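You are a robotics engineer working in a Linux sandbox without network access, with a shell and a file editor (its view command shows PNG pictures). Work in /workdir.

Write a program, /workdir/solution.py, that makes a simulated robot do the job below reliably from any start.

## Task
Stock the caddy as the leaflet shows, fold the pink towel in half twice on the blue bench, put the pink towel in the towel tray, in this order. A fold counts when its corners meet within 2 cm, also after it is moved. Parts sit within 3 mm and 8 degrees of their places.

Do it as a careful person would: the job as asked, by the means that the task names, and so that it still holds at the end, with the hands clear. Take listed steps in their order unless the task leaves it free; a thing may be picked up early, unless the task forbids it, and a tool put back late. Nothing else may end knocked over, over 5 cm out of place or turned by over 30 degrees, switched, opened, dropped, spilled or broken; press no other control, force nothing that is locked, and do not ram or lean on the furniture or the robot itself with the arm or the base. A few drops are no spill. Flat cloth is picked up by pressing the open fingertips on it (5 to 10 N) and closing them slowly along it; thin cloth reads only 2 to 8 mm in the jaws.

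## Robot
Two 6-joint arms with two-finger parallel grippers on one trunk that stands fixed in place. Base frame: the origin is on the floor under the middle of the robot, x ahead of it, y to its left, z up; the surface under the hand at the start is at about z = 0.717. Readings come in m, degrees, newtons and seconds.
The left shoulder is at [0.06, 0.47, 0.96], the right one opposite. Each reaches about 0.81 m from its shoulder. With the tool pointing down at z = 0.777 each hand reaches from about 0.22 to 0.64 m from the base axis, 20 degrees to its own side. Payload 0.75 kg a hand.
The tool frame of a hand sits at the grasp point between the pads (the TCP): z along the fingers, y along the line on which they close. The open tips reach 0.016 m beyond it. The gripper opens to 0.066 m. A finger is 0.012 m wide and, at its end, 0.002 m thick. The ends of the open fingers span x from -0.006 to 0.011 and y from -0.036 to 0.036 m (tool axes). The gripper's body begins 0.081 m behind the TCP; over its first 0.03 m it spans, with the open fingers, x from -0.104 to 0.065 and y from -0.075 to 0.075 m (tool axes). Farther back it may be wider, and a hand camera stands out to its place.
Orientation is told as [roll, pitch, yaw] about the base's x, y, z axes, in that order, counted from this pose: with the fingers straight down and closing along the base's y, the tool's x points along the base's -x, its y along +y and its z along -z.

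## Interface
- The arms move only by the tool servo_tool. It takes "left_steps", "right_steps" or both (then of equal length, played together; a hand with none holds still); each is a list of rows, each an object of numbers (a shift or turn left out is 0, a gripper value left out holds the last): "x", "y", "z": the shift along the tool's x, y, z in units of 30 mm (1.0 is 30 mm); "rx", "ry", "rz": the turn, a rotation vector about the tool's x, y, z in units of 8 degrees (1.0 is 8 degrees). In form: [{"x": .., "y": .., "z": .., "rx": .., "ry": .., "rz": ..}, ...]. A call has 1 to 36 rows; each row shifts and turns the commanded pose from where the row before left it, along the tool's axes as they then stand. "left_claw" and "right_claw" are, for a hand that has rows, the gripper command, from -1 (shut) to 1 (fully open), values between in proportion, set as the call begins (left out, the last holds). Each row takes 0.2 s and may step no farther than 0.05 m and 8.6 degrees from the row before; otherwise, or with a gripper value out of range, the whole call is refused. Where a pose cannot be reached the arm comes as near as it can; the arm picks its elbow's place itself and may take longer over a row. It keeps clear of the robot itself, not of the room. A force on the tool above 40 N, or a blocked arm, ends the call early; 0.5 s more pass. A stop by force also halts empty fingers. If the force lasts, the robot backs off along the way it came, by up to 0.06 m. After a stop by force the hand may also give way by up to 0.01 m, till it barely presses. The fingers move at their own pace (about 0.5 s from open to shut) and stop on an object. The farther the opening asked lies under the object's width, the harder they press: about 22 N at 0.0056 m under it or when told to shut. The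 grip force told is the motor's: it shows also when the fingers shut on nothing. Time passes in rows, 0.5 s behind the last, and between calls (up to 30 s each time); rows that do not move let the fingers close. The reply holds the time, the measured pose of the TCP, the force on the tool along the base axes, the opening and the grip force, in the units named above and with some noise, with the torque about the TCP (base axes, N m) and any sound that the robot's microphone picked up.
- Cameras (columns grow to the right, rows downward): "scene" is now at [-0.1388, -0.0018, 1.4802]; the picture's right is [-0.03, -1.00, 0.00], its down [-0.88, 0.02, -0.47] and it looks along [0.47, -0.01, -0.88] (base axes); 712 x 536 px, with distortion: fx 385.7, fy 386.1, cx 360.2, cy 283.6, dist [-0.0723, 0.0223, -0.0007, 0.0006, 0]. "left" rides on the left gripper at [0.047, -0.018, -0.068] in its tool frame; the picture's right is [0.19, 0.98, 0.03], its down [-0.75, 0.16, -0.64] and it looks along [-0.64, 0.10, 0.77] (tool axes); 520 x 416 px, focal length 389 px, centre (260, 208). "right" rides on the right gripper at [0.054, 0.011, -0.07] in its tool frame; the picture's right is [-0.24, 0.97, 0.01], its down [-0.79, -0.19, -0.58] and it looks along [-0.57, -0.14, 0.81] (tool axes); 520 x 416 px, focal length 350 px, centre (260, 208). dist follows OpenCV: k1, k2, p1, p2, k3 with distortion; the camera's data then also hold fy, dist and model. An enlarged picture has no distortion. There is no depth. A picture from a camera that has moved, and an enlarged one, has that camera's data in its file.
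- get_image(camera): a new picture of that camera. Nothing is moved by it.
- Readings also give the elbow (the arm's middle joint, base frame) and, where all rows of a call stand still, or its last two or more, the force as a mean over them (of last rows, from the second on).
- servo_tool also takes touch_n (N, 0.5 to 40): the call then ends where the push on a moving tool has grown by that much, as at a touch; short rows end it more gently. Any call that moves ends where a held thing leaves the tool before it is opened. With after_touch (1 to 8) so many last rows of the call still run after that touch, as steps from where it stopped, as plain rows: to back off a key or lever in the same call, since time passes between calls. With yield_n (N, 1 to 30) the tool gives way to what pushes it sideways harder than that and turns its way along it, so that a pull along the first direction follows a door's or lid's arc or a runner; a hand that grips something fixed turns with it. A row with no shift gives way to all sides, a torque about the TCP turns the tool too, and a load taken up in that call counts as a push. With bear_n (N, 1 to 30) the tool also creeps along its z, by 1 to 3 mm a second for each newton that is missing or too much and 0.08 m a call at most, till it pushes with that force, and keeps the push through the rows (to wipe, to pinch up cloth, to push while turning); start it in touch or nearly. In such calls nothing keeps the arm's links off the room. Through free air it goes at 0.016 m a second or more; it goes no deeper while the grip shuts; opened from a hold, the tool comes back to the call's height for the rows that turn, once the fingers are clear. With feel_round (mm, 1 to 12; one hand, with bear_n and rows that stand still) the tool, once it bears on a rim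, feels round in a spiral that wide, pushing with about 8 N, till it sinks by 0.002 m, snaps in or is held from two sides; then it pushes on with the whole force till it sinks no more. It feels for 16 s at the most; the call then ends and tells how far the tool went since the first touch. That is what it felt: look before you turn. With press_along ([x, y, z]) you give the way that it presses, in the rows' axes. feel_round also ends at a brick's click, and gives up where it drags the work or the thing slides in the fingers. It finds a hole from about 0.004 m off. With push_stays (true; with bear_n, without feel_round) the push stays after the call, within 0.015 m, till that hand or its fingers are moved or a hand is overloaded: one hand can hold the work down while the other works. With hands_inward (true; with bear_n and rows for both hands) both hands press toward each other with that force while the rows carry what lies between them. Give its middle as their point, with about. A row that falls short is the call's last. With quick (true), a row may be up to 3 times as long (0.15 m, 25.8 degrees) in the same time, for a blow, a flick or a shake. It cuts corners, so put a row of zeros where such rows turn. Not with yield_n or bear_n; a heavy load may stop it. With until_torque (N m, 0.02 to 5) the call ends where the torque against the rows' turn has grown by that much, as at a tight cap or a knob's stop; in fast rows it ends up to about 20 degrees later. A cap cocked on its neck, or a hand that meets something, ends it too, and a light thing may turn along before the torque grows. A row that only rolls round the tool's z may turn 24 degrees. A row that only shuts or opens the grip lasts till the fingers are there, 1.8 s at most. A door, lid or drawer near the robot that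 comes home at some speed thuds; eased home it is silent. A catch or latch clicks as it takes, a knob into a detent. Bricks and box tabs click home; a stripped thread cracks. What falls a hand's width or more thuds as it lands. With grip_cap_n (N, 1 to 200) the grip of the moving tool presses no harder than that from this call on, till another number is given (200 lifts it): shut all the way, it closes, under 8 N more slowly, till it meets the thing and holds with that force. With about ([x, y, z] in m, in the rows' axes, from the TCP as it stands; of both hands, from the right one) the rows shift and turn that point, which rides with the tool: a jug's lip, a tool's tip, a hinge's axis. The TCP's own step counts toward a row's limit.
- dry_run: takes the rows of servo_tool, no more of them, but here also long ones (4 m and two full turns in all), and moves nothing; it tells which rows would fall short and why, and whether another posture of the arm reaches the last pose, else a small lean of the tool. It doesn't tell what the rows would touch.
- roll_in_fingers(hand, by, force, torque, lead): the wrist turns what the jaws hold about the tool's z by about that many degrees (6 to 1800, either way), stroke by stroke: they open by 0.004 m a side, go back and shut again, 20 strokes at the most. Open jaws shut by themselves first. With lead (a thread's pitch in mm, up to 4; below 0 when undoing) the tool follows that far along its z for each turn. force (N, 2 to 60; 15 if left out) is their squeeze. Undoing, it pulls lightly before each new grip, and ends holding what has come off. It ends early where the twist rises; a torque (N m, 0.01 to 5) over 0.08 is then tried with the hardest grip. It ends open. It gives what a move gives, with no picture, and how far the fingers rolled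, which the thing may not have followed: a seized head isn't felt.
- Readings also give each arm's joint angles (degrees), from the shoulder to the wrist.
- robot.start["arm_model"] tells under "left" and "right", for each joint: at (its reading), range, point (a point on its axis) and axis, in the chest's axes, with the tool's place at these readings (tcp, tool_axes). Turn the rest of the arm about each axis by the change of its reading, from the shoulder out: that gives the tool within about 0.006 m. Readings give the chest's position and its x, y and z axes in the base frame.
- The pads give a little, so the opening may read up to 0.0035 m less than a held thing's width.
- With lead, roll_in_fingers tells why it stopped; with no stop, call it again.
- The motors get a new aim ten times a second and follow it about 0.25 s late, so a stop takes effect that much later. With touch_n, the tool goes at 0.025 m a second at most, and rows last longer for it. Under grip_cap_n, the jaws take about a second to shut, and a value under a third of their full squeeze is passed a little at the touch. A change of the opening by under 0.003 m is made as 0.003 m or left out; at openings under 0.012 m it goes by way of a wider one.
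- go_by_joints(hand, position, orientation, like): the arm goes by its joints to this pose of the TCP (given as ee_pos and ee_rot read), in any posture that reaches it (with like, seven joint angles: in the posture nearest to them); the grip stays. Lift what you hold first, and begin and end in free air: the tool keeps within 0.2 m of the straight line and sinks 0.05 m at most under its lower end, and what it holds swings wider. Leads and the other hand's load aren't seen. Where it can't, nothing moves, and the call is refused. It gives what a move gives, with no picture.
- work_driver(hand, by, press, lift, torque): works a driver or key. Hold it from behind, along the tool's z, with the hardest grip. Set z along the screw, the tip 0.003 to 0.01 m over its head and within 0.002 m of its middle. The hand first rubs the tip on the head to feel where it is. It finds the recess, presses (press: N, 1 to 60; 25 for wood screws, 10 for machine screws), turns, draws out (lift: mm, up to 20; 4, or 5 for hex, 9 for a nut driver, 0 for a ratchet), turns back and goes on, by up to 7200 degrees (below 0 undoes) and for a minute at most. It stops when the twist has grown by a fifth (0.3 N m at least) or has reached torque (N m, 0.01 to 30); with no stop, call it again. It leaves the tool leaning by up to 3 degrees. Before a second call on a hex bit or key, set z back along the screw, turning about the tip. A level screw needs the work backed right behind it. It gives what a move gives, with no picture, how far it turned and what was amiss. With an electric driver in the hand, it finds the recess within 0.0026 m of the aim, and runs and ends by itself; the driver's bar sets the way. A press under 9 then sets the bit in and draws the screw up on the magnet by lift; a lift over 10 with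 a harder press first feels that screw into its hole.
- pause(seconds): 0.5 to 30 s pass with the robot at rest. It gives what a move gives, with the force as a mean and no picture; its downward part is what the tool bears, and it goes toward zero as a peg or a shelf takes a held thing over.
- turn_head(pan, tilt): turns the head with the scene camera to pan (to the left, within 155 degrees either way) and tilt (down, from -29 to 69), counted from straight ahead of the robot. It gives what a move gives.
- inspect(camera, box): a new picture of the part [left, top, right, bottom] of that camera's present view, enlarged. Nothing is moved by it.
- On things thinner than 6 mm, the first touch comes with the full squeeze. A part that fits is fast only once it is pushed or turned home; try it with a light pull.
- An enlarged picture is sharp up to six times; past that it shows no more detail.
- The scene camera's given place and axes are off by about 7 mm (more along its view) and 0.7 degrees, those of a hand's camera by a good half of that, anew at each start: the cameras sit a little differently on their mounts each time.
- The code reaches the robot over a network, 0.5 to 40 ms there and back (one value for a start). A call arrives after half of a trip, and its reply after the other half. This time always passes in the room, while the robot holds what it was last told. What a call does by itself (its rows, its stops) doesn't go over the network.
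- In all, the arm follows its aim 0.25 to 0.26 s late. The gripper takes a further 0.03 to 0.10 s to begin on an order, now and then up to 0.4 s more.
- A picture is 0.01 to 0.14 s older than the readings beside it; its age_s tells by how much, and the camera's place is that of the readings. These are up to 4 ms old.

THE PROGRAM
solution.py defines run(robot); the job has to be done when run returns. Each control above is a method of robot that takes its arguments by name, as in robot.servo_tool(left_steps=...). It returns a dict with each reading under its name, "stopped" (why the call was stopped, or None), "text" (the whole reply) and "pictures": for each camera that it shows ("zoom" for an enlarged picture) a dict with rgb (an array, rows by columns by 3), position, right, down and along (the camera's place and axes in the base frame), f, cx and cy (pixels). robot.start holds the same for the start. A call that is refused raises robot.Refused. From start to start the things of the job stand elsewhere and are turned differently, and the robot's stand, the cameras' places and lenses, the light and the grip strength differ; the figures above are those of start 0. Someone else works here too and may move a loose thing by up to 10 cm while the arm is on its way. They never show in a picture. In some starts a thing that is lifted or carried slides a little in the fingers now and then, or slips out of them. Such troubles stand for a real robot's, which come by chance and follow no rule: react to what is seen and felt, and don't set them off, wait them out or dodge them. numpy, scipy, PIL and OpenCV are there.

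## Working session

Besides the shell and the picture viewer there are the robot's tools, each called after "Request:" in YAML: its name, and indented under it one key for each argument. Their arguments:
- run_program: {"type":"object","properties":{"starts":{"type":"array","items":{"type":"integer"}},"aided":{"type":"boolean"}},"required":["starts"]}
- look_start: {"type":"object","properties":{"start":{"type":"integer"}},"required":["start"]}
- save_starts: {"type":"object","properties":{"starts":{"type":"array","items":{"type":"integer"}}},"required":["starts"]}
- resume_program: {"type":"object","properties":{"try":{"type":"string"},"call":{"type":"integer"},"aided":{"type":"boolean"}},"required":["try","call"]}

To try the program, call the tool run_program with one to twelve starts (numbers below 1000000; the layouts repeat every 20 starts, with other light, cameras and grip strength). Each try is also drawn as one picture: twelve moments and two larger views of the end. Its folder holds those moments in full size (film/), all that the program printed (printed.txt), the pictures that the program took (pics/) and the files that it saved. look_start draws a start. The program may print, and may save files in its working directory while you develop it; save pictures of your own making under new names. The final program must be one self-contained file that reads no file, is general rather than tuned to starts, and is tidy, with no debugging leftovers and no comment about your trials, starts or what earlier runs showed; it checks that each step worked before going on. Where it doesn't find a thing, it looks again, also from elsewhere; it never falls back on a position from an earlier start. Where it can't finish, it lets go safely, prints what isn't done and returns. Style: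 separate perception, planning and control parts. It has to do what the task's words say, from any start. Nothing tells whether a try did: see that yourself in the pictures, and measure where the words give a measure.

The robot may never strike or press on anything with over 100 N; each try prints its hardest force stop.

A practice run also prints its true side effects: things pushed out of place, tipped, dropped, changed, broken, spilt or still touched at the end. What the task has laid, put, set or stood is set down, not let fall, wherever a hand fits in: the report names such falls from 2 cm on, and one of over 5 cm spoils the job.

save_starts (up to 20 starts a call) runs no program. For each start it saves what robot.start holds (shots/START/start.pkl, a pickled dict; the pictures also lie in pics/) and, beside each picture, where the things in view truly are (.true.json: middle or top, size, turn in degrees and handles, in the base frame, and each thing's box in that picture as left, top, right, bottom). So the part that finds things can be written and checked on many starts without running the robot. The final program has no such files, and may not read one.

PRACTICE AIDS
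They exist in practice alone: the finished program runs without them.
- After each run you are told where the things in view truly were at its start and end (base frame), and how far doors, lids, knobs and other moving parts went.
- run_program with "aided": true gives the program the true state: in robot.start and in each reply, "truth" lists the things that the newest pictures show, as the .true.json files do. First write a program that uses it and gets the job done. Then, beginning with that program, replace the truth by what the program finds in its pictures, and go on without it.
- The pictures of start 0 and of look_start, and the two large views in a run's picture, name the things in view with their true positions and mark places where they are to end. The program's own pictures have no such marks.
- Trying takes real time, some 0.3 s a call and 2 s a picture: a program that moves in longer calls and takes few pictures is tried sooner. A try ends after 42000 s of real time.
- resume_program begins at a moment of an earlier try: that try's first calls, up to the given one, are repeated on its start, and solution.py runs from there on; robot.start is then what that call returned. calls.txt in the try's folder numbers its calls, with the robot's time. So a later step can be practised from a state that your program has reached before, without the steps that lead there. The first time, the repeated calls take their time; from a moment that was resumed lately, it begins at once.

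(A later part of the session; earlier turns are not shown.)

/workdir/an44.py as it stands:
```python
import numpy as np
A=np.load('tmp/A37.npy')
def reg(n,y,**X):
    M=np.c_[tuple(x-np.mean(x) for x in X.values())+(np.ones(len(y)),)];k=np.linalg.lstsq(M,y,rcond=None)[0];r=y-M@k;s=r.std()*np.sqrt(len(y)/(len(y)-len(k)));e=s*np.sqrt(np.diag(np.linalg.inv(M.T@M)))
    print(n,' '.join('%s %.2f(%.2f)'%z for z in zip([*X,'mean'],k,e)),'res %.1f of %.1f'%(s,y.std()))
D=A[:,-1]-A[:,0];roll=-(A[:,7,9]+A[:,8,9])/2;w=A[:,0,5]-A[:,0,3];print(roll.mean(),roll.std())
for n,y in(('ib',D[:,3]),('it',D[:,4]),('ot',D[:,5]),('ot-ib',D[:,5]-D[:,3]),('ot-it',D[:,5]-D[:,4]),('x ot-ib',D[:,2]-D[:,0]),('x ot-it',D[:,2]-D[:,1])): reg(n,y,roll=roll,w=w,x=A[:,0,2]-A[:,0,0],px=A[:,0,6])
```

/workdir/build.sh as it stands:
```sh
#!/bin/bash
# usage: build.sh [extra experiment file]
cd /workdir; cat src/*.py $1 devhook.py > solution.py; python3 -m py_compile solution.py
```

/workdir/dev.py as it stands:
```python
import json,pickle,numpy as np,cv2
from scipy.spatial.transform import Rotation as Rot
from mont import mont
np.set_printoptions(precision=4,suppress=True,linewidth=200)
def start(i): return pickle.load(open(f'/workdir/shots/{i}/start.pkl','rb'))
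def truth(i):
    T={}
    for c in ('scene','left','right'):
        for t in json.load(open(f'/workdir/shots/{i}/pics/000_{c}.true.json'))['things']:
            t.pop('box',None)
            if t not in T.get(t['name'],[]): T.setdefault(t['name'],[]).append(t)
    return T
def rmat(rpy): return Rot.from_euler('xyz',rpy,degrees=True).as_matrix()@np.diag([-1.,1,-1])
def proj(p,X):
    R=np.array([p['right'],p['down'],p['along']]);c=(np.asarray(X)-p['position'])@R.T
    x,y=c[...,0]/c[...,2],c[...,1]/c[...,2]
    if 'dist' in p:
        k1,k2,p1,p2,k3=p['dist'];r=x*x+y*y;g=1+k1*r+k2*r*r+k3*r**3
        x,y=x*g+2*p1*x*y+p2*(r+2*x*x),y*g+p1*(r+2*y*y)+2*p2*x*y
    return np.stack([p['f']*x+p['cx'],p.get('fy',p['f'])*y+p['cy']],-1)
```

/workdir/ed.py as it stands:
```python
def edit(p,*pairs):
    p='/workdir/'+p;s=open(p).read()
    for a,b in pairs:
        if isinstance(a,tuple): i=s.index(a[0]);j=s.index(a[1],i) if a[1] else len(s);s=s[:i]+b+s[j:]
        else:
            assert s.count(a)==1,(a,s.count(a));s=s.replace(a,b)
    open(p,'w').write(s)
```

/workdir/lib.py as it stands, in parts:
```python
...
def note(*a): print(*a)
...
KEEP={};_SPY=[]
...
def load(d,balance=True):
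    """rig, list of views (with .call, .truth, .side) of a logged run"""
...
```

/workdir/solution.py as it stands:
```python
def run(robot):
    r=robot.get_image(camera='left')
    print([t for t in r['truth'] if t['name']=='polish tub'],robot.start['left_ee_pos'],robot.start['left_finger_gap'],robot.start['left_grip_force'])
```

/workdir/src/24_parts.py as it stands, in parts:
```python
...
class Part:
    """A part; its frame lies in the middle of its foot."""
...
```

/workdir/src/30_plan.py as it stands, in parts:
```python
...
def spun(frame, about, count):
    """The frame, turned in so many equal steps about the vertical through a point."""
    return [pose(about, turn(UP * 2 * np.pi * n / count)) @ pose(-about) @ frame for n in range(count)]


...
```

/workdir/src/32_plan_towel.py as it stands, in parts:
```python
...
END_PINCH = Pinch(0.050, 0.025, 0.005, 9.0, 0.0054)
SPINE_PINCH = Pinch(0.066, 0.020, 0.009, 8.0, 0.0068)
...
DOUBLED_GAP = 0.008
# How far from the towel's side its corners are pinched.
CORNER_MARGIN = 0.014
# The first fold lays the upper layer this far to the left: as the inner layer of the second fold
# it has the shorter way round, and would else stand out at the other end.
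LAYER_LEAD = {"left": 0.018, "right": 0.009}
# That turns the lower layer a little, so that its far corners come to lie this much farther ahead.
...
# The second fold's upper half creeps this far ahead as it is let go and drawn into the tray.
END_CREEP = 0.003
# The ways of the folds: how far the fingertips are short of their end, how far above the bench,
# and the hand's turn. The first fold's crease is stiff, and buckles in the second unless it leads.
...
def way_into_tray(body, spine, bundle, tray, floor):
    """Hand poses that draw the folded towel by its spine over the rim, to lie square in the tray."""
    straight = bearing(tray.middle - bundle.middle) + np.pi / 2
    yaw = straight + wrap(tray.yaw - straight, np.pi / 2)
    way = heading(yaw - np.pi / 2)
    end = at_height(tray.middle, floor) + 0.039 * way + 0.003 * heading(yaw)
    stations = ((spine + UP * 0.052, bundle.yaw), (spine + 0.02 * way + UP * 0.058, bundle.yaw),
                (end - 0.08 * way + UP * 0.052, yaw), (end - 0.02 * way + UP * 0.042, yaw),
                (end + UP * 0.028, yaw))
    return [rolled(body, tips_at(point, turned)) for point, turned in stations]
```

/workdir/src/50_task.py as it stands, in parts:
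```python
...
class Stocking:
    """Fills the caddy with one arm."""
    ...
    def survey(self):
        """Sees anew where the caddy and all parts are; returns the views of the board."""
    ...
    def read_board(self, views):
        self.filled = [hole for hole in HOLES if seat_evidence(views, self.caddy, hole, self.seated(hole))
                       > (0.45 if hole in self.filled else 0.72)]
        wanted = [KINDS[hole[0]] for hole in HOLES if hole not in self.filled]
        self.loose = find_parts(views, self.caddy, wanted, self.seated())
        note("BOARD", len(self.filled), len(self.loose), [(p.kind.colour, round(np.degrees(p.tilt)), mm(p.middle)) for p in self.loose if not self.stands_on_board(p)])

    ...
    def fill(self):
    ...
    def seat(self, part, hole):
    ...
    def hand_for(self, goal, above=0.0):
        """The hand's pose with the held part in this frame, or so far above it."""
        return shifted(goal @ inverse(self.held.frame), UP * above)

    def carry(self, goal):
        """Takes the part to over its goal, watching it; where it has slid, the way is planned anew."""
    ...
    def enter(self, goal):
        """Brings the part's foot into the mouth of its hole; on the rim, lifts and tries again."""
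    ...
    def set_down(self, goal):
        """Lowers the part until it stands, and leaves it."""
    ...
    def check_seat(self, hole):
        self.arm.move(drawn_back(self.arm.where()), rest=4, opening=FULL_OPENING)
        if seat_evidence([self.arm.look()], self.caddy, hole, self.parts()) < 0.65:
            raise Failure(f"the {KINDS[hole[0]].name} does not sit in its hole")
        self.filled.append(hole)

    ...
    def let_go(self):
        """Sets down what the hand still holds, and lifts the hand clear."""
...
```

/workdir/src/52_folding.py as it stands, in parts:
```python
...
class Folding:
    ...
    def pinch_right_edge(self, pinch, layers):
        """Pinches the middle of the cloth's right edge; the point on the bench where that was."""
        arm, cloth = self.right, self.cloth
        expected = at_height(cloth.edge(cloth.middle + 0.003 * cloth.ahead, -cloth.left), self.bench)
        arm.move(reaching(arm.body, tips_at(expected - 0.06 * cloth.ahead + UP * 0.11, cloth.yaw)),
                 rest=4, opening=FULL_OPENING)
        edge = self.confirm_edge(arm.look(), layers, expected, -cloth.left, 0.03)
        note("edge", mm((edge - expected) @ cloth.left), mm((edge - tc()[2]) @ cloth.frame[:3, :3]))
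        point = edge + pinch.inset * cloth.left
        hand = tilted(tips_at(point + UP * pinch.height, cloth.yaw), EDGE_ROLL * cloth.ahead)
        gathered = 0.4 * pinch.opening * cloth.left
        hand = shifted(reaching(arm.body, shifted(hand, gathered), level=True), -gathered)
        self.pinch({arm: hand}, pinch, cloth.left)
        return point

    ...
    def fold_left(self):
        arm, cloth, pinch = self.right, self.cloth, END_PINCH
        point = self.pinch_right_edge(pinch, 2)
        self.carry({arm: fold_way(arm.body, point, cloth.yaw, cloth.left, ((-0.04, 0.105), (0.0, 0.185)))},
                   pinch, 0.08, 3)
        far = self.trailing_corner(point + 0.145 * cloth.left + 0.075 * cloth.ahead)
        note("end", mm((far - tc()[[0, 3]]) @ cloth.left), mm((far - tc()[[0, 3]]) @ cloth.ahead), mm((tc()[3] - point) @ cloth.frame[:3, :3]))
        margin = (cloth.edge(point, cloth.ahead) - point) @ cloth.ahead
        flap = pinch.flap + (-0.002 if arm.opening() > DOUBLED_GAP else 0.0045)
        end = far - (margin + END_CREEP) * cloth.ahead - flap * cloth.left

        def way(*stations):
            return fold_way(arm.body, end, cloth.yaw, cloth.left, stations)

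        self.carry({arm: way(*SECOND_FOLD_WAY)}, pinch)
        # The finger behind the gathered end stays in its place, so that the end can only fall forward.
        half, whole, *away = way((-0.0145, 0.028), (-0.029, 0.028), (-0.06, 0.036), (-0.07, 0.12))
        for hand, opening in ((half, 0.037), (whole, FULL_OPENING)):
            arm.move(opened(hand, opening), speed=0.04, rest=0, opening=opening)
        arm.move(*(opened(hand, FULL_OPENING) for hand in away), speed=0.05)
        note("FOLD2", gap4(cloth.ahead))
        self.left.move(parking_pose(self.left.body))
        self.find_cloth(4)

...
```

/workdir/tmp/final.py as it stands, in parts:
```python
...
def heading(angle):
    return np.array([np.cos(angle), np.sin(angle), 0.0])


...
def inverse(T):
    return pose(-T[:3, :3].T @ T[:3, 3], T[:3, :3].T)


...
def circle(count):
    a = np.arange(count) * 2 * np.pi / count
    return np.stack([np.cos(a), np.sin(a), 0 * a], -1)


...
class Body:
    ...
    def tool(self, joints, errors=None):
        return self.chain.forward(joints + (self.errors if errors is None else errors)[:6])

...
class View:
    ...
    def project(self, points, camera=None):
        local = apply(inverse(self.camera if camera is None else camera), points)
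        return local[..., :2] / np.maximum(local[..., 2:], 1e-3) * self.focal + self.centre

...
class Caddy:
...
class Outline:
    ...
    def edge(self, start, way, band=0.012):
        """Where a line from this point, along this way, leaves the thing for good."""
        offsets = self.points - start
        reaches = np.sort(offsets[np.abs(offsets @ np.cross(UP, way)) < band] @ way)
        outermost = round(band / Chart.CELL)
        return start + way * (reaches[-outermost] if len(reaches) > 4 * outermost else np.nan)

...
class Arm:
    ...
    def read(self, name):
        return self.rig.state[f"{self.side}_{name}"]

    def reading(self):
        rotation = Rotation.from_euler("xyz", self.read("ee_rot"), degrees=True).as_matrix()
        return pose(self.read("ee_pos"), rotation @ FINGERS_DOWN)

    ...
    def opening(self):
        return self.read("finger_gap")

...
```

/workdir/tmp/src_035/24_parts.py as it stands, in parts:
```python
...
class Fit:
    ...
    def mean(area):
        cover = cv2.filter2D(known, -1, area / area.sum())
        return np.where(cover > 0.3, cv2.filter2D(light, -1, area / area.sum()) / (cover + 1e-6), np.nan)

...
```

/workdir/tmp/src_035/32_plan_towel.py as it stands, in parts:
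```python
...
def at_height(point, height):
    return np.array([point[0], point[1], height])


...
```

```bash
cd /workdir && mv res.py res2.py tmp/; cat > mkres3.py <<'E'
import lib;from lib import *
lib.note=lambda *a:0
rig,V,caddy,L=load('runs/058_start113');K=L['keep']
st={k:v for k,v in L['start'].items() if k not in('text','truth')};st['pictures']={c:{k:v for k,v in p.items() if k!='rgb'} for c,p in st['pictures'].items()}
S=Stocking(rig.left);S.caddy=caddy;S.read_board([v for v in V if 17<v.call<28])
h=K['held'][0]
print(len(S.loose),h[:3])
open('tmp/res3.py','w').write(f'''
START0={st!r}
def run(robot):
    now=robot.start;robot.start=START0;rig=Rig(robot);rig.state=now
    for a in(rig.left,rig.right): a.command=a.reading()
    a=rig.left;a.body.errors=KEEP['left']=np.array({K['left'].tolist()});a.balance=KEEP['left_balance']=np.array({K['left_balance'].tolist()})
    S=Stocking(a);S.caddy=Caddy(np.array({caddy.frame.tolist()}),{float(caddy.scale)})
    S.loose=[Part(KINDS[c],S.caddy.scale,np.array(f)) for c,f in {[(p.kind.colour,p.frame.tolist()) for p in S.loose if p.kind.colour!=h[1]]}]
    S.held=Part(KINDS[{h[1]!r}],S.caddy.scale,np.array({h[3].tolist()}))
    hole=HOLES[1];seat=S.caddy.seat(hole)
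    goal=min(spun(seat,seat[:3,3],36),key=lambda g:np.linalg.norm(S.hand_for(g)[:3,:3]-np.array({[v for v in V if v.call==h[0]][0].tool[:3,:3].tolist()})))
    try:
        in_caddy=inverse(S.caddy.frame)@goal
        S.carry(goal);S.aim(in_caddy);S.enter(S.caddy.frame@in_caddy);S.set_down(S.caddy.frame@in_caddy);S.check_seat(hole)
    except Failure as f:
        note('FAIL',f);S.let_go();S.survey()
    S.open_holes=lambda:[hole]*(hole not in S.filled);S.check_all=lambda:0
    S.fill()
''')
E
python3 mkres3.py && ./build.sh tmp/res3.py
```

```text
9 (39, 'green', False)
```

Request:
resume_program:
  try: "057_start113"
  call: 35

```text
start 113: the program crashed; ended at 66 s after 0 calls; force stops 0; side effects: hc tub is still touched; picture: runs/061_start113/film.png
truly, at the start (base frame, m): mouthwash beaker middle [0.448, 0.167, 0.77], turned -85.0 degrees; polish tub middle [0.419, 0.34, 0.754], turned 130.0 degrees; brushing timer middle [0.338, 0.342, 0.769], turned -54.0 degrees; microbrush tube middle [0.355, 0.302, 0.766], turned -30.0 degrees; mixing pot middle [0.294, 0.336, 0.751], turned -23.0 degrees; mixing pot middle [0.306, 0.175, 0.751], turned -157.0 degrees; varnish bottle middle [0.356, 0.257, 0.764], turned -39.0 degrees; varnish bottle middle [0.425, 0.247, 0.764], turned -85.0 degrees; floss dispenser middle [0.317, 0.215, 0.756], turned 147.0 degrees; pink towel middle [0.496, -0.073, 0.726], its own corners [[0.327, 0.07, 0.726], [0.352, -0.231, 0.728], [0.655, -0.212, 0.726], [0.63, 0.09, 0.726]], 100% lying open; blue bench top [0.62, -0.067, 0.723], turned -85.0 degrees; towel tray top [0.488, -0.42, 0.727], turned -86.0 degrees; hygiene set-up board middle [0.445, 0.253, 0.728], turned -85.0 degrees; hygiene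 caddy middle [0.552, 0.263, 0.745], turned -85.0 degrees
truly, at the end (base frame, m): mouthwash beaker middle [0.448, 0.167, 0.77], turned -85.0 degrees; polish tub middle [0.418, 0.339, 0.755], turned 132.0 degrees; brushing timer middle [0.338, 0.342, 0.769], turned -54.0 degrees; microbrush tube middle [0.355, 0.302, 0.766], turned -30.0 degrees; mixing pot middle [0.294, 0.336, 0.751], turned -23.0 degrees; mixing pot middle [0.306, 0.175, 0.751], turned -157.0 degrees; varnish bottle middle [0.356, 0.257, 0.764], turned -39.0 degrees; varnish bottle middle [0.425, 0.247, 0.764], turned -85.0 degrees; floss dispenser middle [0.317, 0.215, 0.756], turned 147.0 degrees; pink towel middle [0.496, -0.073, 0.726], its own corners [[0.327, 0.07, 0.726], [0.352, -0.231, 0.728], [0.655, -0.212, 0.726], [0.63, 0.09, 0.726]], 100% lying open; blue bench top [0.62, -0.067, 0.723], turned -85.0 degrees; towel tray top [0.488, -0.42, 0.727], turned -86.0 degrees; hygiene set-up board middle [0.445, 0.253, 0.728], turned -85.0 degrees; hygiene caddy middle [0.552, 0.263, 0.745], turned -85.0 degrees; towel tray middle [0.488, -0.42, 0.734], turned -86.0 degrees
 'down': array([0.7677, 0.2309, 0.5978]), 'along': array([ 0.5867,  0.1222, -0.8006]), 'f': 363.7, 'cx': 260.0, 'cy': 208.0, 'age_s': 0.094}}, 'arm_model': {'left': {'at': [49.69, 3.93, 0.0, 83.68, 0.04, 93.77, 49.49], 'range': [[-175.0, 175.0], [-104.0, 70.0], [0.0, 0.0], [2.0, 178.0], [-175.0, 175.0], [-105.0, 126.0], [-175.0, 175.0]], 'point': [[0.06, 0.47, -0.048], [0.06, 0.47, 0.0], [0.06, 0.47, 0.0], [0.1117, 0.409, 0.2952], [0.241, 0.2566, 0.3036], [0.3056, 0.1804, 0.3077], [0.304, 0.1823, 0.203]], 'axis': [[0.0, 0.0, -1.0], [0.7626, 0.6469, 0.0], [0.0, 0.0, 0.0], [0.7626, 0.6469, 0.0], [-0.6463, 0.7619, -0.0418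], [0.7626, 0.6469, -0.0006], [0.016, -0.0179, 0.9997]], 'slides': [False, False, False, False, False, False, False], 'tcp': [0.3025, 0.184, 0.1081], 'tool_axes': [[-0.9999, 0.0027, 0.0153], [0.0029, 0.9998, 0.0178], [-0.0152, 0.0179, -0.9997]]}, 'right': {'at': [60.63, 17.8, 0.0, 63.35, 0.18, 100.15, 60.11], 'range': [[-175.0, 175.0], [-104.0, 70.0], [0.0, 0.0], [2.0, 178.0], [-175.0, 175.0], [-105.0, 126.0], [-175.0, 175.0]], 'point': [[0.06, -0.47, -0.0481], [0.06, -0.47, 0.0], [0.06, -0.47, 0.0], [0.1328, -0.3407, 0.2674], [0.2297, -0.1685, 0.2982], [0.2782, -0.0824, 0.3136], [0.2767, -0.0842, 0.2089]], 'axis': [[0.0, 0.0, 1.0], [-0.8715, 0.4904, 0.0], [0.0, 0.0, 0.0], [-0.8715, 0.4904, 0.0], [0.4846, 0.8611, 0.154], [-0.8717, 0.49, 0.003], [-0.0137, -0.0181, -0.9997]], 'slides': [False, False, False, False, False, False, False], 'tcp': [0.2755, -0.086, 0.1139], 'tool_axes': [[-0.9999, -0.0086, 0.013], [-0.0089, 0.9998, -0.018], [-0.0129, -0.0181, -0.9998]]}}}
                                                                                                                                                                                                                                                                                                                                                                                                                                                                                                                                                                                                                                                                                                                                                                                                                                               ^^^^^
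NameError: name 'array' is not defined. Did you forget to import 'array'?
```

Request:
resume_program:
  try: "057_start113"
  call: 36

```text
start 113: the program crashed; ended at 69 s after 0 calls; force stops 0; side effects: hc tub is still touched; picture: runs/062_start113/film.png
truly, at the start (base frame, m): mouthwash beaker middle [0.448, 0.167, 0.77], turned -85.0 degrees; polish tub middle [0.419, 0.34, 0.754], turned 130.0 degrees; brushing timer middle [0.338, 0.342, 0.769], turned -54.0 degrees; microbrush tube middle [0.355, 0.302, 0.766], turned -30.0 degrees; mixing pot middle [0.294, 0.336, 0.751], turned -23.0 degrees; mixing pot middle [0.306, 0.175, 0.751], turned -157.0 degrees; varnish bottle middle [0.356, 0.257, 0.764], turned -39.0 degrees; varnish bottle middle [0.425, 0.247, 0.764], turned -85.0 degrees; floss dispenser middle [0.317, 0.215, 0.756], turned 147.0 degrees; pink towel middle [0.496, -0.073, 0.726], its own corners [[0.327, 0.07, 0.726], [0.352, -0.231, 0.728], [0.655, -0.212, 0.726], [0.63, 0.09, 0.726]], 100% lying open; blue bench top [0.62, -0.067, 0.723], turned -85.0 degrees; towel tray top [0.488, -0.42, 0.727], turned -86.0 degrees; hygiene set-up board middle [0.445, 0.253, 0.728], turned -85.0 degrees; hygiene caddy middle [0.552, 0.263, 0.745], turned -85.0 degrees
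truly, at the end (base frame, m): mouthwash beaker middle [0.448, 0.167, 0.77], turned -85.0 degrees; polish tub middle [0.482, 0.272, 0.783], turned 126.0 degrees; brushing timer middle [0.338, 0.342, 0.769], turned -54.0 degrees; microbrush tube middle [0.355, 0.302, 0.766], turned -30.0 degrees; mixing pot middle [0.294, 0.336, 0.751], turned -23.0 degrees; mixing pot middle [0.306, 0.175, 0.751], turned -157.0 degrees; varnish bottle middle [0.356, 0.257, 0.764], turned -39.0 degrees; varnish bottle middle [0.425, 0.247, 0.764], turned -85.0 degrees; floss dispenser middle [0.317, 0.215, 0.756], turned 147.0 degrees; pink towel middle [0.496, -0.073, 0.726], its own corners [[0.327, 0.07, 0.726], [0.352, -0.231, 0.728], [0.655, -0.212, 0.726], [0.63, 0.09, 0.726]], 100% lying open; blue bench top [0.62, -0.067, 0.723], turned -85.0 degrees; towel tray top [0.488, -0.42, 0.727], turned -86.0 degrees; hygiene caddy middle [0.552, 0.263, 0.745], turned -85.0 degrees; hygiene set-up board middle [0.445, 0.253, 0.728], turned -85.0 degrees; towel tray middle [0.488, -0.42, 0.734], turned -86.0 degrees
 'down': array([0.7677, 0.2309, 0.5978]), 'along': array([ 0.5867,  0.1222, -0.8006]), 'f': 363.7, 'cx': 260.0, 'cy': 208.0, 'age_s': 0.094}}, 'arm_model': {'left': {'at': [49.69, 3.93, 0.0, 83.68, 0.04, 93.77, 49.49], 'range': [[-175.0, 175.0], [-104.0, 70.0], [0.0, 0.0], [2.0, 178.0], [-175.0, 175.0], [-105.0, 126.0], [-175.0, 175.0]], 'point': [[0.06, 0.47, -0.048], [0.06, 0.47, 0.0], [0.06, 0.47, 0.0], [0.1117, 0.409, 0.2952], [0.241, 0.2566, 0.3036], [0.3056, 0.1804, 0.3077], [0.304, 0.1823, 0.203]], 'axis': [[0.0, 0.0, -1.0], [0.7626, 0.6469, 0.0], [0.0, 0.0, 0.0], [0.7626, 0.6469, 0.0], [-0.6463, 0.7619, -0.0418], [0.7626, 0.6469, -0.0006], [0.016, -0.0179, 0.9997]],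 'slides': [False, False, False, False, False, False, False], 'tcp': [0.3025, 0.184, 0.1081], 'tool_axes': [[-0.9999, 0.0027, 0.0153], [0.0029, 0.9998, 0.0178], [-0.0152, 0.0179, -0.9997]]}, 'right': {'at': [60.63, 17.8, 0.0, 63.35, 0.18, 100.15, 60.11], 'range': [[-175.0, 175.0], [-104.0, 70.0], [0.0, 0.0], [2.0, 178.0], [-175.0, 175.0], [-105.0, 126.0], [-175.0, 175.0]], 'point': [[0.06, -0.47, -0.0481], [0.06, -0.47, 0.0], [0.06, -0.47, 0.0], [0.1328, -0.3407, 0.2674], [0.2297, -0.1685, 0.2982], [0.2782, -0.0824, 0.3136], [0.2767, -0.0842, 0.2089]], 'axis': [[0.0, 0.0, 1.0], [-0.8715, 0.4904, 0.0], [0.0, 0.0, 0.0], [-0.8715, 0.4904, 0.0], [0.4846, 0.8611, 0.154], [-0.8717, 0.49, 0.003], [-0.0137, -0.0181, -0.9997]], 'slides': [False, False, False, False, False, False, False], 'tcp': [0.2755, -0.086, 0.1139], 'tool_axes': [[-0.9999, -0.0086, 0.013], [-0.0089, 0.9998, -0.018], [-0.0129, -0.0181, -0.9998]]}}}
                                                                                                                                                                                                                                                                                                                                                                                                                                                                                                                                                                                                                                                                                                                                                                                                                                               ^^^^^
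NameError: name 'array' is not defined. Did you forget to import 'array'?
```

```bash
cd /workdir && for r in 061 062; do echo == $r; grep -v "way \|cand" runs/${r}_start113/out.txt | cut -c1-150 | head -50; done
```

```text
== 061
== 062grep: runs/061_start113/out.txt: No such file or directory
grep: runs/062_start113/out.txt: No such file or directory
```

```bash
cd /workdir && sed -i 's/^START0={st!r}/array=np.array\nSTART0={st!r}/' mkres3.py && python3 mkres3.py && ./build.sh tmp/res3.py && python3 -c "import solution" 2>&1 | tail -1 | cut -c1-200
```

```text
9 (39, 'green', False)
```

Request:
resume_program:
  try: "057_start113"
  call: 35

```text
start 113: the program ran to its end; ended at 151 s after 77 calls; force stops 0; side effects: none; picture: runs/063_start113/film.png
truly, at the start (base frame, m): mouthwash beaker middle [0.448, 0.167, 0.77], turned -85.0 degrees; polish tub middle [0.419, 0.34, 0.754], turned 130.0 degrees; brushing timer middle [0.338, 0.342, 0.769], turned -54.0 degrees; microbrush tube middle [0.355, 0.302, 0.766], turned -30.0 degrees; mixing pot middle [0.294, 0.336, 0.751], turned -23.0 degrees; mixing pot middle [0.306, 0.175, 0.751], turned -157.0 degrees; varnish bottle middle [0.356, 0.257, 0.764], turned -39.0 degrees; varnish bottle middle [0.425, 0.247, 0.764], turned -85.0 degrees; floss dispenser middle [0.317, 0.215, 0.756], turned 147.0 degrees; pink towel middle [0.496, -0.073, 0.726], its own corners [[0.327, 0.07, 0.726], [0.352, -0.231, 0.728], [0.655, -0.212, 0.726], [0.63, 0.09, 0.726]], 100% lying open; blue bench top [0.62, -0.067, 0.723], turned -85.0 degrees; towel tray top [0.488, -0.42, 0.727], turned -86.0 degrees; hygiene set-up board middle [0.445, 0.253, 0.728], turned -85.0 degrees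; hygiene caddy middle [0.552, 0.263, 0.745], turned -85.0 degrees
truly, at the end (base frame, m): mouthwash beaker middle [0.448, 0.167, 0.77], turned -85.0 degrees; polish tub middle [0.58, 0.281, 0.763], turned 134.0 degrees; brushing timer middle [0.338, 0.342, 0.769], turned -54.0 degrees; microbrush tube middle [0.355, 0.302, 0.766], turned -30.0 degrees; mixing pot middle [0.294, 0.336, 0.751], turned -23.0 degrees; mixing pot middle [0.306, 0.175, 0.751], turned -157.0 degrees; varnish bottle middle [0.356, 0.257, 0.764], turned -39.0 degrees; varnish bottle middle [0.425, 0.247, 0.764], turned -85.0 degrees; floss dispenser middle [0.317, 0.215, 0.756], turned 147.0 degrees; pink towel middle [0.496, -0.073, 0.726], its own corners [[0.327, 0.07, 0.726], [0.352, -0.231, 0.728], [0.655, -0.212, 0.726], [0.63, 0.09, 0.726]], 100% lying open; blue bench top [0.62, -0.067, 0.723], turned -85.0 degrees; towel tray top [0.488, -0.42, 0.727], turned -86.0 degrees; hygiene caddy middle [0.552, 0.263, 0.745], turned -85.0 degrees; hygiene set-up board middle [0.445, 0.253, 0.728], turned -85.0 degrees; towel tray middle [0.488, -0.42, 0.734], turned -86.0 degrees
```

Request:
resume_program:
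  try: "057_start113"
  call: 36

```text
start 113: the program ran to its end; ended at 143 s after 67 calls; force stops 0; side effects: none; picture: runs/064_start113/film.png
truly, at the start (base frame, m): mouthwash beaker middle [0.448, 0.167, 0.77], turned -85.0 degrees; polish tub middle [0.419, 0.34, 0.754], turned 130.0 degrees; brushing timer middle [0.338, 0.342, 0.769], turned -54.0 degrees; microbrush tube middle [0.355, 0.302, 0.766], turned -30.0 degrees; mixing pot middle [0.294, 0.336, 0.751], turned -23.0 degrees; mixing pot middle [0.306, 0.175, 0.751], turned -157.0 degrees; varnish bottle middle [0.356, 0.257, 0.764], turned -39.0 degrees; varnish bottle middle [0.425, 0.247, 0.764], turned -85.0 degrees; floss dispenser middle [0.317, 0.215, 0.756], turned 147.0 degrees; pink towel middle [0.496, -0.073, 0.726], its own corners [[0.327, 0.07, 0.726], [0.352, -0.231, 0.728], [0.655, -0.212, 0.726], [0.63, 0.09, 0.726]], 100% lying open; blue bench top [0.62, -0.067, 0.723], turned -85.0 degrees; towel tray top [0.488, -0.42, 0.727], turned -86.0 degrees; hygiene set-up board middle [0.445, 0.253, 0.728], turned -85.0 degrees; hygiene caddy middle [0.552, 0.263, 0.745], turned -85.0 degrees
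truly, at the end (base frame, m): mouthwash beaker middle [0.448, 0.167, 0.77], turned -85.0 degrees; polish tub middle [0.58, 0.28, 0.763], turned 128.0 degrees; brushing timer middle [0.338, 0.342, 0.769], turned -54.0 degrees; microbrush tube middle [0.355, 0.301, 0.766], turned -30.0 degrees; mixing pot middle [0.294, 0.336, 0.751], turned -23.0 degrees; mixing pot middle [0.306, 0.175, 0.751], turned -157.0 degrees; varnish bottle middle [0.356, 0.257, 0.764], turned -39.0 degrees; varnish bottle middle [0.425, 0.247, 0.764], turned -85.0 degrees; floss dispenser middle [0.317, 0.215, 0.756], turned 147.0 degrees; pink towel middle [0.496, -0.073, 0.726], its own corners [[0.327, 0.07, 0.726], [0.352, -0.231, 0.728], [0.655, -0.212, 0.726], [0.63, 0.09, 0.726]], 100% lying open; blue bench top [0.62, -0.067, 0.723], turned -85.0 degrees; towel tray top [0.488, -0.42, 0.727], turned -86.0 degrees; hygiene caddy middle [0.553, 0.263, 0.745], turned -85.0 degrees; hygiene set-up board middle [0.445, 0.253, 0.728], turned -85.0 degrees; towel tray middle [0.488, -0.42, 0.734], turned -86.0 degrees; caddy leaflet middle [0.755, -0.113, 0.859], turned -87.0 degrees
```

```bash
cd /workdir && for r in 063 064; do echo == $r; grep -v "way \|cand" runs/${r}_start113/out.txt | cut -c1-130 | head -44; done
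```

```text
== 063
[2 67s] in hand 0.5 heart [2.6 -0.0 12.5] foot [2.1 0.2 12.5] tilt [-1.0 -0.4]
[4 73s] in hand 0.62 heart [0.1 -0.1 -0.1] foot [-0.0 -0.0 -0.1] tilt [-2.1 0.1]
[6 75s] in hand 0.66 heart [-0.0 0.1 0.1] foot [-0.3 -0.1 0.1] tilt [-1.3 0.1]
[8 77s] in hand 0.64 heart [0.0 -0.0 -0.2] foot [0.9 0.2 -0.1] tilt [0.4 -0.6]
[10 78s] in hand 0.74 heart [-0.2 0.0 0.5] foot [0.0 -0.1 0.5] tilt [1.2 -0.1]
[12 79s] in hand 0.8 heart [-0.0 -0.0 0.0] foot [0.0 -0.0 0.0] tilt [1.5 -0.2]
[14 81s] in hand 0.79 heart [0.1 0.0 -0.1] foot [0.0 0.1 -0.1] tilt [-0.1 0.0]
[14 81s] caddy 3 3 75 [0.0 -0.6 -0.0]
[14 81s] FAIL the caddy is not where it was
[16 82s] in hand 0.8 heart [-0.0 -0.0 0.1] foot [-0.0 -0.1 0.1] tilt [0.0 -0.2]
[18 85s] in hand 0.71 heart [0.1 0.0 -0.5] foot [0.1 -0.1 -0.5] tilt [-0.3 0.8]
[20 86s] in hand 0.64 heart [-0.0 0.0 0.3] foot [-0.9 -0.0 0.3] tilt [-1.9 0.9]
[22 88s] in hand 0.64 heart [0.0 -0.0 -0.2] foot [0.1 0.1 -0.2] tilt [-1.8 0.5]
[23 88s] in hand 0.66 heart [-0.0 -0.0 0.0] foot [0.0 0.1 0.0] tilt [-1.7 0.3]
[25 90s] home [0.1 -0.0 0.8] [-8.3, 2.2, 9.6]
[34 100s] caddy 32 32 277 [-1.5 -1.1 0.0]
[46 116s] seat blue 6 211 [1.1 1.0 0.2]
[46 116s] seat green 6 234 [1.1 0.1 -0.1]
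[46 116s] seat red 5 233 [-0.8 0.7 -0.3]
[46 116s] seat yellow 87 326 [-1.6 0.6 -3.1]
[46 116s] seat orange 22 394 [-3.4 -1.5 -0.7]
[46 116s] seat orange 27 393 [-3.4 -0.0 -0.7]
[46 116s] seat purple 67 462 [-3.4 1.1 -3.0]
[46 116s] seat purple 18 368 [-1.0 0.0 -0.7]
[46 116s] seat white 17 167 [2.8 -0.9 1.0]
[46 116s] BOARD 0 9 []
[48 123s] polish tub hover 69 89 [-0.8 0.2 0.8]
[48 123s] PLAN green 11 [array([-20.0, 0.0]), array([-16.0, 0.0])] 0 0
[53 130s] at grasp [1.0 1.1]
[56 132s] in hand 0.57 heart [-0.1 -0.0 0.3] foot [-0.7 -0.1 0.2] tilt [-0.3 0.0]
[58 134s] in hand 0.57 heart [0.0 0.0 0.1] foot [-0.0 -0.1 0.1] tilt [-0.8 0.4]
[60 136s] in hand 0.64 heart [0.1 0.0 -0.2] foot [0.5 0.2 -0.2] tilt [-0.3 -0.1]
[62 138s] in hand 0.73 heart [-0.1 0.0 0.5] foot [-0.1 -0.1 0.5] tilt [0.3 0.2]
[64 139s] in hand 0.83 heart [-0.0 0.0 0.0] foot [0.0 0.0 0.0] tilt [0.1 0.1]
[66 140s] in hand 0.82 heart [0.0 0.0 -0.1] foot [0.0 0.0 -0.1] tilt [0.3 -0.1]
[66 140s] caddy 61 61 62 [-0.2 0.2 0.0]
[68 142s] in hand 0.81 heart [-0.0 0.0 0.0] foot [-0.0 -0.0 0.0] tilt [-0.4 0.3]
[70 144s] entering [-0.9 0.3 -7.0] [-0.6, 0.6, 0.5]
[71 144s] in hand 0.73 heart [0.0 -0.0 -0.1] foot [0.1 0.0 -0.1] tilt [0.2 -0.2]
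[72 146s] home [-0.5 -0.1 -0.7] [-2.3, 0.6, 2.4]
[77 151s] seat green 55 55 [-0.2 0.4 0.4]
[77 151s] wall 98.52 cpu 12.54
== 064
[2 70s] in hand 0.66 heart [7.6 0.1 11.4] foot [29.6 0.2 3.3] tilt [36.7 -9.1]
[2 70s] FAIL the polish tub has swung round in the fingers
[4 74s] in hand 0.83 heart [0.1 -0.0 -0.1] foot [0.2 -0.1 -0.2] tilt [36.6 -9.0]
[6 76s] in hand 0.8 heart [0.0 -0.0 -0.0] foot [-0.0 -0.1 -0.0] tilt [36.8 -8.8]
[8 78s] in hand 0.81 heart [-0.0 0.0 0.1] foot [-0.1 -0.1 0.1] tilt [36.6 -9.1]
[10 78s] in hand 0.82 heart [0.0 -0.0 -0.0] foot [0.0 -0.0 -0.0] tilt [36.9 -8.5]
[11 78s] in hand 0.77 heart [0.0 -0.0 0.0] foot [0.0 -0.0 0.0] tilt [37.0 -8.5]
[13 81s] home [0.8 -0.9 -0.3] [-0.8, 0.5, 5.0]
[22 91s] caddy 31 31 281 [-1.3 -1.0 0.0]
[34 106s] seat blue 8 197 [0.7 0.7 0.2]
[34 106s] seat green 6 238 [1.0 0.3 -0.1]
[34 106s] seat red 5 236 [-0.9 -0.1 -0.3]
[34 106s] seat yellow 96 343 [-2.0 0.5 -2.8]
[34 106s] seat orange 18 404 [-1.9 -0.5 -0.6]
[34 106s] seat orange 27 391 [-3.6 0.1 -0.8]
[34 106s] seat purple 75 463 [-3.9 0.9 -2.7]
[34 106s] seat purple 18 368 [-1.8 0.1 -0.4]
[34 106s] seat white 16 152 [3.4 2.5 1.1]
[34 106s] BOARD 0 9 []
[36 114s] polish tub hover 69 93 [-0.3 -0.1 0.7]
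[36 114s] PLAN green 11 [array([-10.0, 0.0]), array([-16.0, 0.0])] 0 0
[41 120s] at grasp [1.1 0.2]
[44 123s] in hand 0.59 heart [0.3 -0.0 0.1] foot [-0.3 -0.1 0.1] tilt [-0.4 0.2]
[46 125s] in hand 0.6 heart [-0.0 0.0 0.2] foot [-0.2 0.1 0.2] tilt [-1.1 -0.2]
[48 126s] in hand 0.61 heart [0.0 -0.0 -0.0] foot [0.3 -0.3 -0.0] tilt [-0.7 0.3]
[50 128s] in hand 0.66 heart [0.1 -0.0 -0.3] foot [0.4 0.2 -0.3] tilt [0.3 0.1]
[52 130s] in hand 0.77 heart [-0.1 0.0 0.5] foot [-0.1 0.0 0.5] tilt [0.3 -0.1]
[54 131s] in hand 0.82 heart [0.0 0.0 -0.0] foot [0.0 0.0 -0.0] tilt [0.4 0.1]
[56 132s] in hand 0.81 heart [0.0 0.0 -0.0] foot [-0.0 -0.0 -0.0] tilt [0.7 -0.1]
[56 132s] caddy 59 59 57 [-0.2 -0.0 0.0]
[58 134s] in hand 0.83 heart [-0.0 -0.0 0.0] foot [0.0 0.0 0.0] tilt [-0.4 0.1]
[60 136s] entering [-0.3 0.2 -8.8] [-5.8, 2.1, -0.3]
[61 136s] in hand 0.75 heart [0.0 0.0 -0.0] foot [0.3 -0.1 -0.0] tilt [1.0 -0.2]
[62 137s] home [0.4 -0.2 -0.4] [-0.5, 0.5, 6.1]
[67 143s] seat green 56 56 [0.3 0.0 0.1]
[67 143s] wall 85.06 cpu 10.11
```

```bash
cd /workdir; wc -c an36.py an44.py; cat an36.py; python3 an36.py 056 | cut -c1-200; python3 an36.py 055 | cut -c1-200
```

```text
 836 an36.py
 671 an44.py
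1507 total
# compact table of towel results
import sys,re,glob,numpy as np
A=[]
for d in sorted(sum([glob.glob(f'runs/{r}_start*') for r in sys.argv[1:]],[])):
    o=open(d+'/out.txt').read();f=lambda k:eval(re.findall(k+r' (.*)',o)[-1])
    fails=re.findall(r'(?:FAIL|EXC) (.{0,60})',o)
    if 'LAID' not in o: print(d[5:],fails);continue
    a,b,c=np.array(f('FOLD1')),f('FOLD2'),f('LAID');row=[*a[0,:2],*a[1,:2],*b[1],*b[3],b[5],*c[1],*c[3],c[5],c[7],b[3][0]+b[3][1]-b[3][2]];A.append(row)
    fmt='%3d %2d %3d %2d | x%3d%3d%3d y%3d%3d%3d =%2d | x%3d%3d%3d y%3d%3d%3d =%2d (%2d) G%2d'
    print('%-7s'%(d[5:9]+d[14:]),fmt%tuple(row),*[round(float(g)*1e4) for g in re.findall(r'\] gap \[(\S+)\]',o)],re.findall(r'in tray .* (\S+)',o)[-1],fails or '')
for n,v in(('mean',np.mean(A,0)),('std',np.std(A,0))): print('%-7s'%n,fmt%tuple(np.round(v)))
056_62    2 13   1  9 | x  2 -7 -2 y 11 12 -8 =20 | x  4 -1  2 y  6 10 -3 =14 (18) G31 66 123 -35 
056_65   -3 11   2 17 | x -3-10-11 y  9  6  2 =12 | x  1 -3 -2 y -3 -7-14 =14 (22) G13 125 92 -24 
056_67   -1 11   0 13 | x  0  0  0 y 10  1 -7 =17 | x  1  4  8 y  5 -2-11 =18 (21) G18 73 89 -22 
056_68   -5 11   0 11 | x -5 -2  2 y 10  9 -3 =14 | x -3 -4  5 y  3  0-13 =18 (24) G22 66 103 -37 
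056_76   -2 13  -1 11 | x -3 -8 -2 y 13 15 -4 =20 | x -2 -5  0 y  6  7 -8 =15 (19) G32 60 86 -24 
056_78   -1 13  -1 16 | x -1 -8 -3 y 11 14  1 =16 | x  0 -4  0 y  3  7 -5 =13 (19) G24 66 91 -20 
056_80   -3 11  -2 14 | x -3 -7 -3 y 10 14 -3 =17 | x -1 -2  3 y  6  9 -8 =17 (20) G27 66 88 -29 
056_81    3 12   0 11 | x  5  4  6 y 10  7-10 =20 | x  6  8 12 y  5  6-11 =17 (25) G27 68 85 -24 
056_83   -2 14  -2 15 | x -1 -4  1 y 13 15 -2 =17 | x  0  1  8 y  6  9 -9 =20 (24) G30 58 84 -36 
056_84    0 14   5 18 | x  2  0  0 y 12  7 -3 =16 | x  3  5  7 y  7  4 -9 =16 (21) G22 117 84 -24 
056_91   -5 10   3 13 | x -3  2  0 y  9  4 -6 =16 | x -3  5  9 y  5  3-10 =18 (25) G19 66 88 -35 
056_97   -3 19  -1 17 | x -3 -4  2 y 15 12  5 =15 | x  2  1  8 y  3 -2-13 =17 (25) G22 59 91 -21 
mean     -2 13   0 14 | x -1 -4 -1 y 11 10 -3 =17 | x  1  0  5 y  4  4-10 =16 (22) G24
std       2  2   2  3 | x  3  4  4 y  2  4  4 = 2 | x  3  4  4 y  3  5  3 = 2 ( 2) G 5
055_60   -6 15   0 16 | x -6-18-12 y 15 24 12 =30 | x -3-12 -3 y  6 15 -2 =19 (22) G27 65 97 -28 
055_61   -1 10  -3 15 | x  2 -5 -4 y  8 12 -3 =15 | x  5 -2  0 y  3  7 -7 =14 (21) G23 115 92 -28 
055_63    3 12   3 17 | x  4  0  0 y 12  7  3 =12 | x  4  2  6 y  2  0 -6 = 8 (19) G16 67 96 -41 
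055_64   -1 11   1 16 | x -1-15-12 y  9 21  6 =25 | x -2-11 -7 y  4 22  8 =24 (25) G24 65 89 -19 
055_66   -4 15   4 17 | x -3-13-15 y 13 14  6 =19 | x -1 -8 -6 y  8  8 -1 =11 (19) G21 125 92 -29 
055_70    0 11   0 13 | x  1 -4 -7 y  9 12  2 =12 | x  2 -1  1 y  4  2-11 =15 (20) G19 66 86 -27 
055_71    0 14  -3 14 | x  1 -5  0 y 13 23 11 =24 | x -1 -8  0 y  9 23 11 =24 (26) G25 70 89 -13 
055_72   -7 14   2 14 | x -8-17-14 y 12 17  3 =24 | x -4-10 -5 y  7 14 -2 =17 (20) G26 56 85 -26 
055_73    0 13  -2 20 | x  0 -2 -1 y 10  8  2 =10 | x -2 -2  6 y  6  6 -6 =14 (19) G16 64 83 -26 
055_74   -5 13   6 16 | x -3 -6-11 y 11 16  8 =17 | x -1 -2 -2 y  6 11 -2 =12 (25) G19 68 86 -32 
055_75   -1 14   0 16 | x  2 -3  2 y 12 15  3 =15 | x  3  1  7 y  5  8 -8 =17 (21) G24 70 86 -37 
055_77    1 11  -3 10 | x  2 -6 -2 y 10 24 11 =25 | x  1 -7  1 y  4 20  5 =21 (23) G23 101 115 -20 
mean     -2 13   0 15 | x -1 -8 -6 y 11 16  5 =19 | x  0 -5  0 y  5 11 -2 =16 (22) G22
std       3  2   3  2 | x  3  6  6 y  2  6  4 = 6 | x  3  5  5 y  2  7  6 = 5 ( 2) G 4
```

```bash
cd /workdir && cat > an45.py <<'E'
import sys,re,lib;from lib import *
lib.note=lambda *a:0
ims=[]
for r in sys.argv[1:]:
    rig,V,caddy,L=load('runs/'+r)
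    c=int(re.search(r'\[(\d+) \S+\] FOLD2',open('runs/'+r+'/out.txt').read()).group(1))
    for v in [v for v in V if v.call>c][:2]:
        t=[t for t in v.truth if t['name']=='pink towel'][0];C=np.array(t['own_corners'])+L['keep'].get('off',0)
        px=v.project(C);m=v.project(C.mean(0)-[.04,.04,0]);k=2.2
        A=np.array([[k,0,200-k*m[0]],[0,k,200-k*m[1]]]);im=cv2.warpAffine(bgr(v),A,(400,400),flags=cv2.INTER_CUBIC)
        for p,col in zip(px,((255,0,0),(0,255,0),(0,255,255),(0,0,0))): cv2.circle(im,tuple(np.round(A@[*p,1]).astype(int).tolist()),2,col,-1)
        ims.append(im)
cv2.imwrite('tmp/a.png',np.vstack([np.hstack(ims[i::2]) for i in (0,1)]))
E
python3 an45.py 055_start60 056_start81 056_start65 055_start73
```

```text
(no output)
```

View /workdir/tmp/a.png

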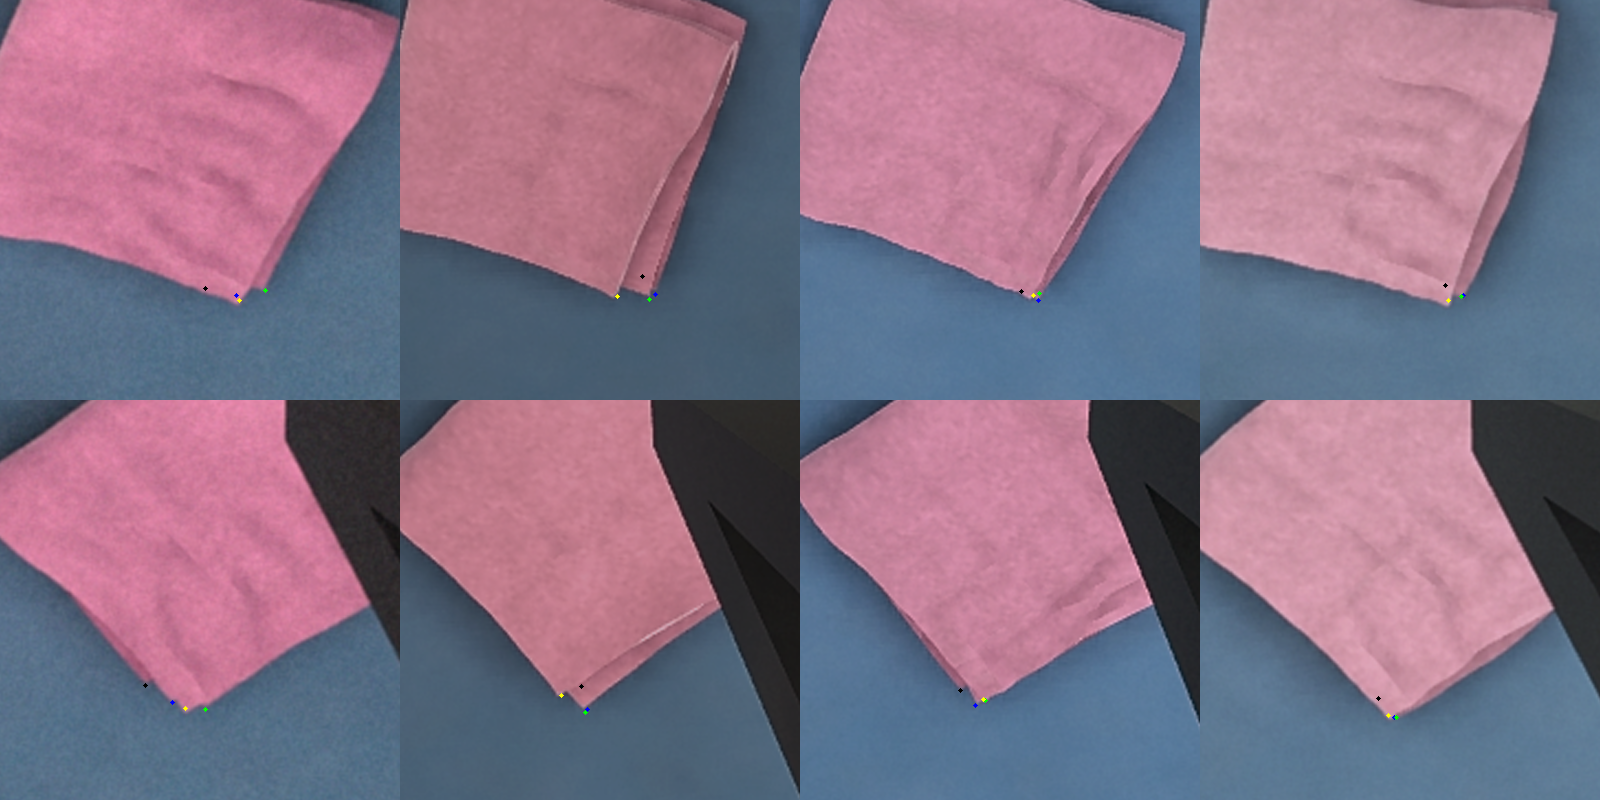

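```bash
cd /workdir && cat > /tmp/e.py <<'E'
from ed import edit
edit('src/32_plan_towel.py',
('LAYER_LEAD = {"left": 0.018, "right": 0.009}','LAYER_LEAD = {"left": 0.0195, "right": 0.0115}'),
('END_CREEP = 0.003\n','END_CREEP = 0.004\n'),
('''CORNER_MARGIN = 0.014
''','''CORNER_MARGIN = 0.014
# How far ahead of its middle the folded towel's right edge is pinched.
OFF_MIDDLE = {END_PINCH: 0.003, SPINE_PINCH: 0.009}
'''),
('0.039 * way + 0.003 * heading(yaw)','0.039 * way + OFF_MIDDLE[SPINE_PINCH] * heading(yaw)'))
edit('src/52_folding.py',
('''        expected = at_height(cloth.edge(cloth.middle + 0.003 * cloth.ahead, -cloth.left), self.bench)
''','''        expected = at_height(cloth.edge(cloth.middle + OFF_MIDDLE[pinch] * cloth.ahead, -cloth.left), self.bench)
'''),
('(-0.002 if arm.opening() > DOUBLED_GAP else 0.0045)','(-0.004 if arm.opening() > DOUBLED_GAP else 0.0025)'))
E
PYTHONPATH=. python3 /tmp/e.py; wc -c ex12.py; ./build.sh run_main.py
```

```text
290 ex12.py
```

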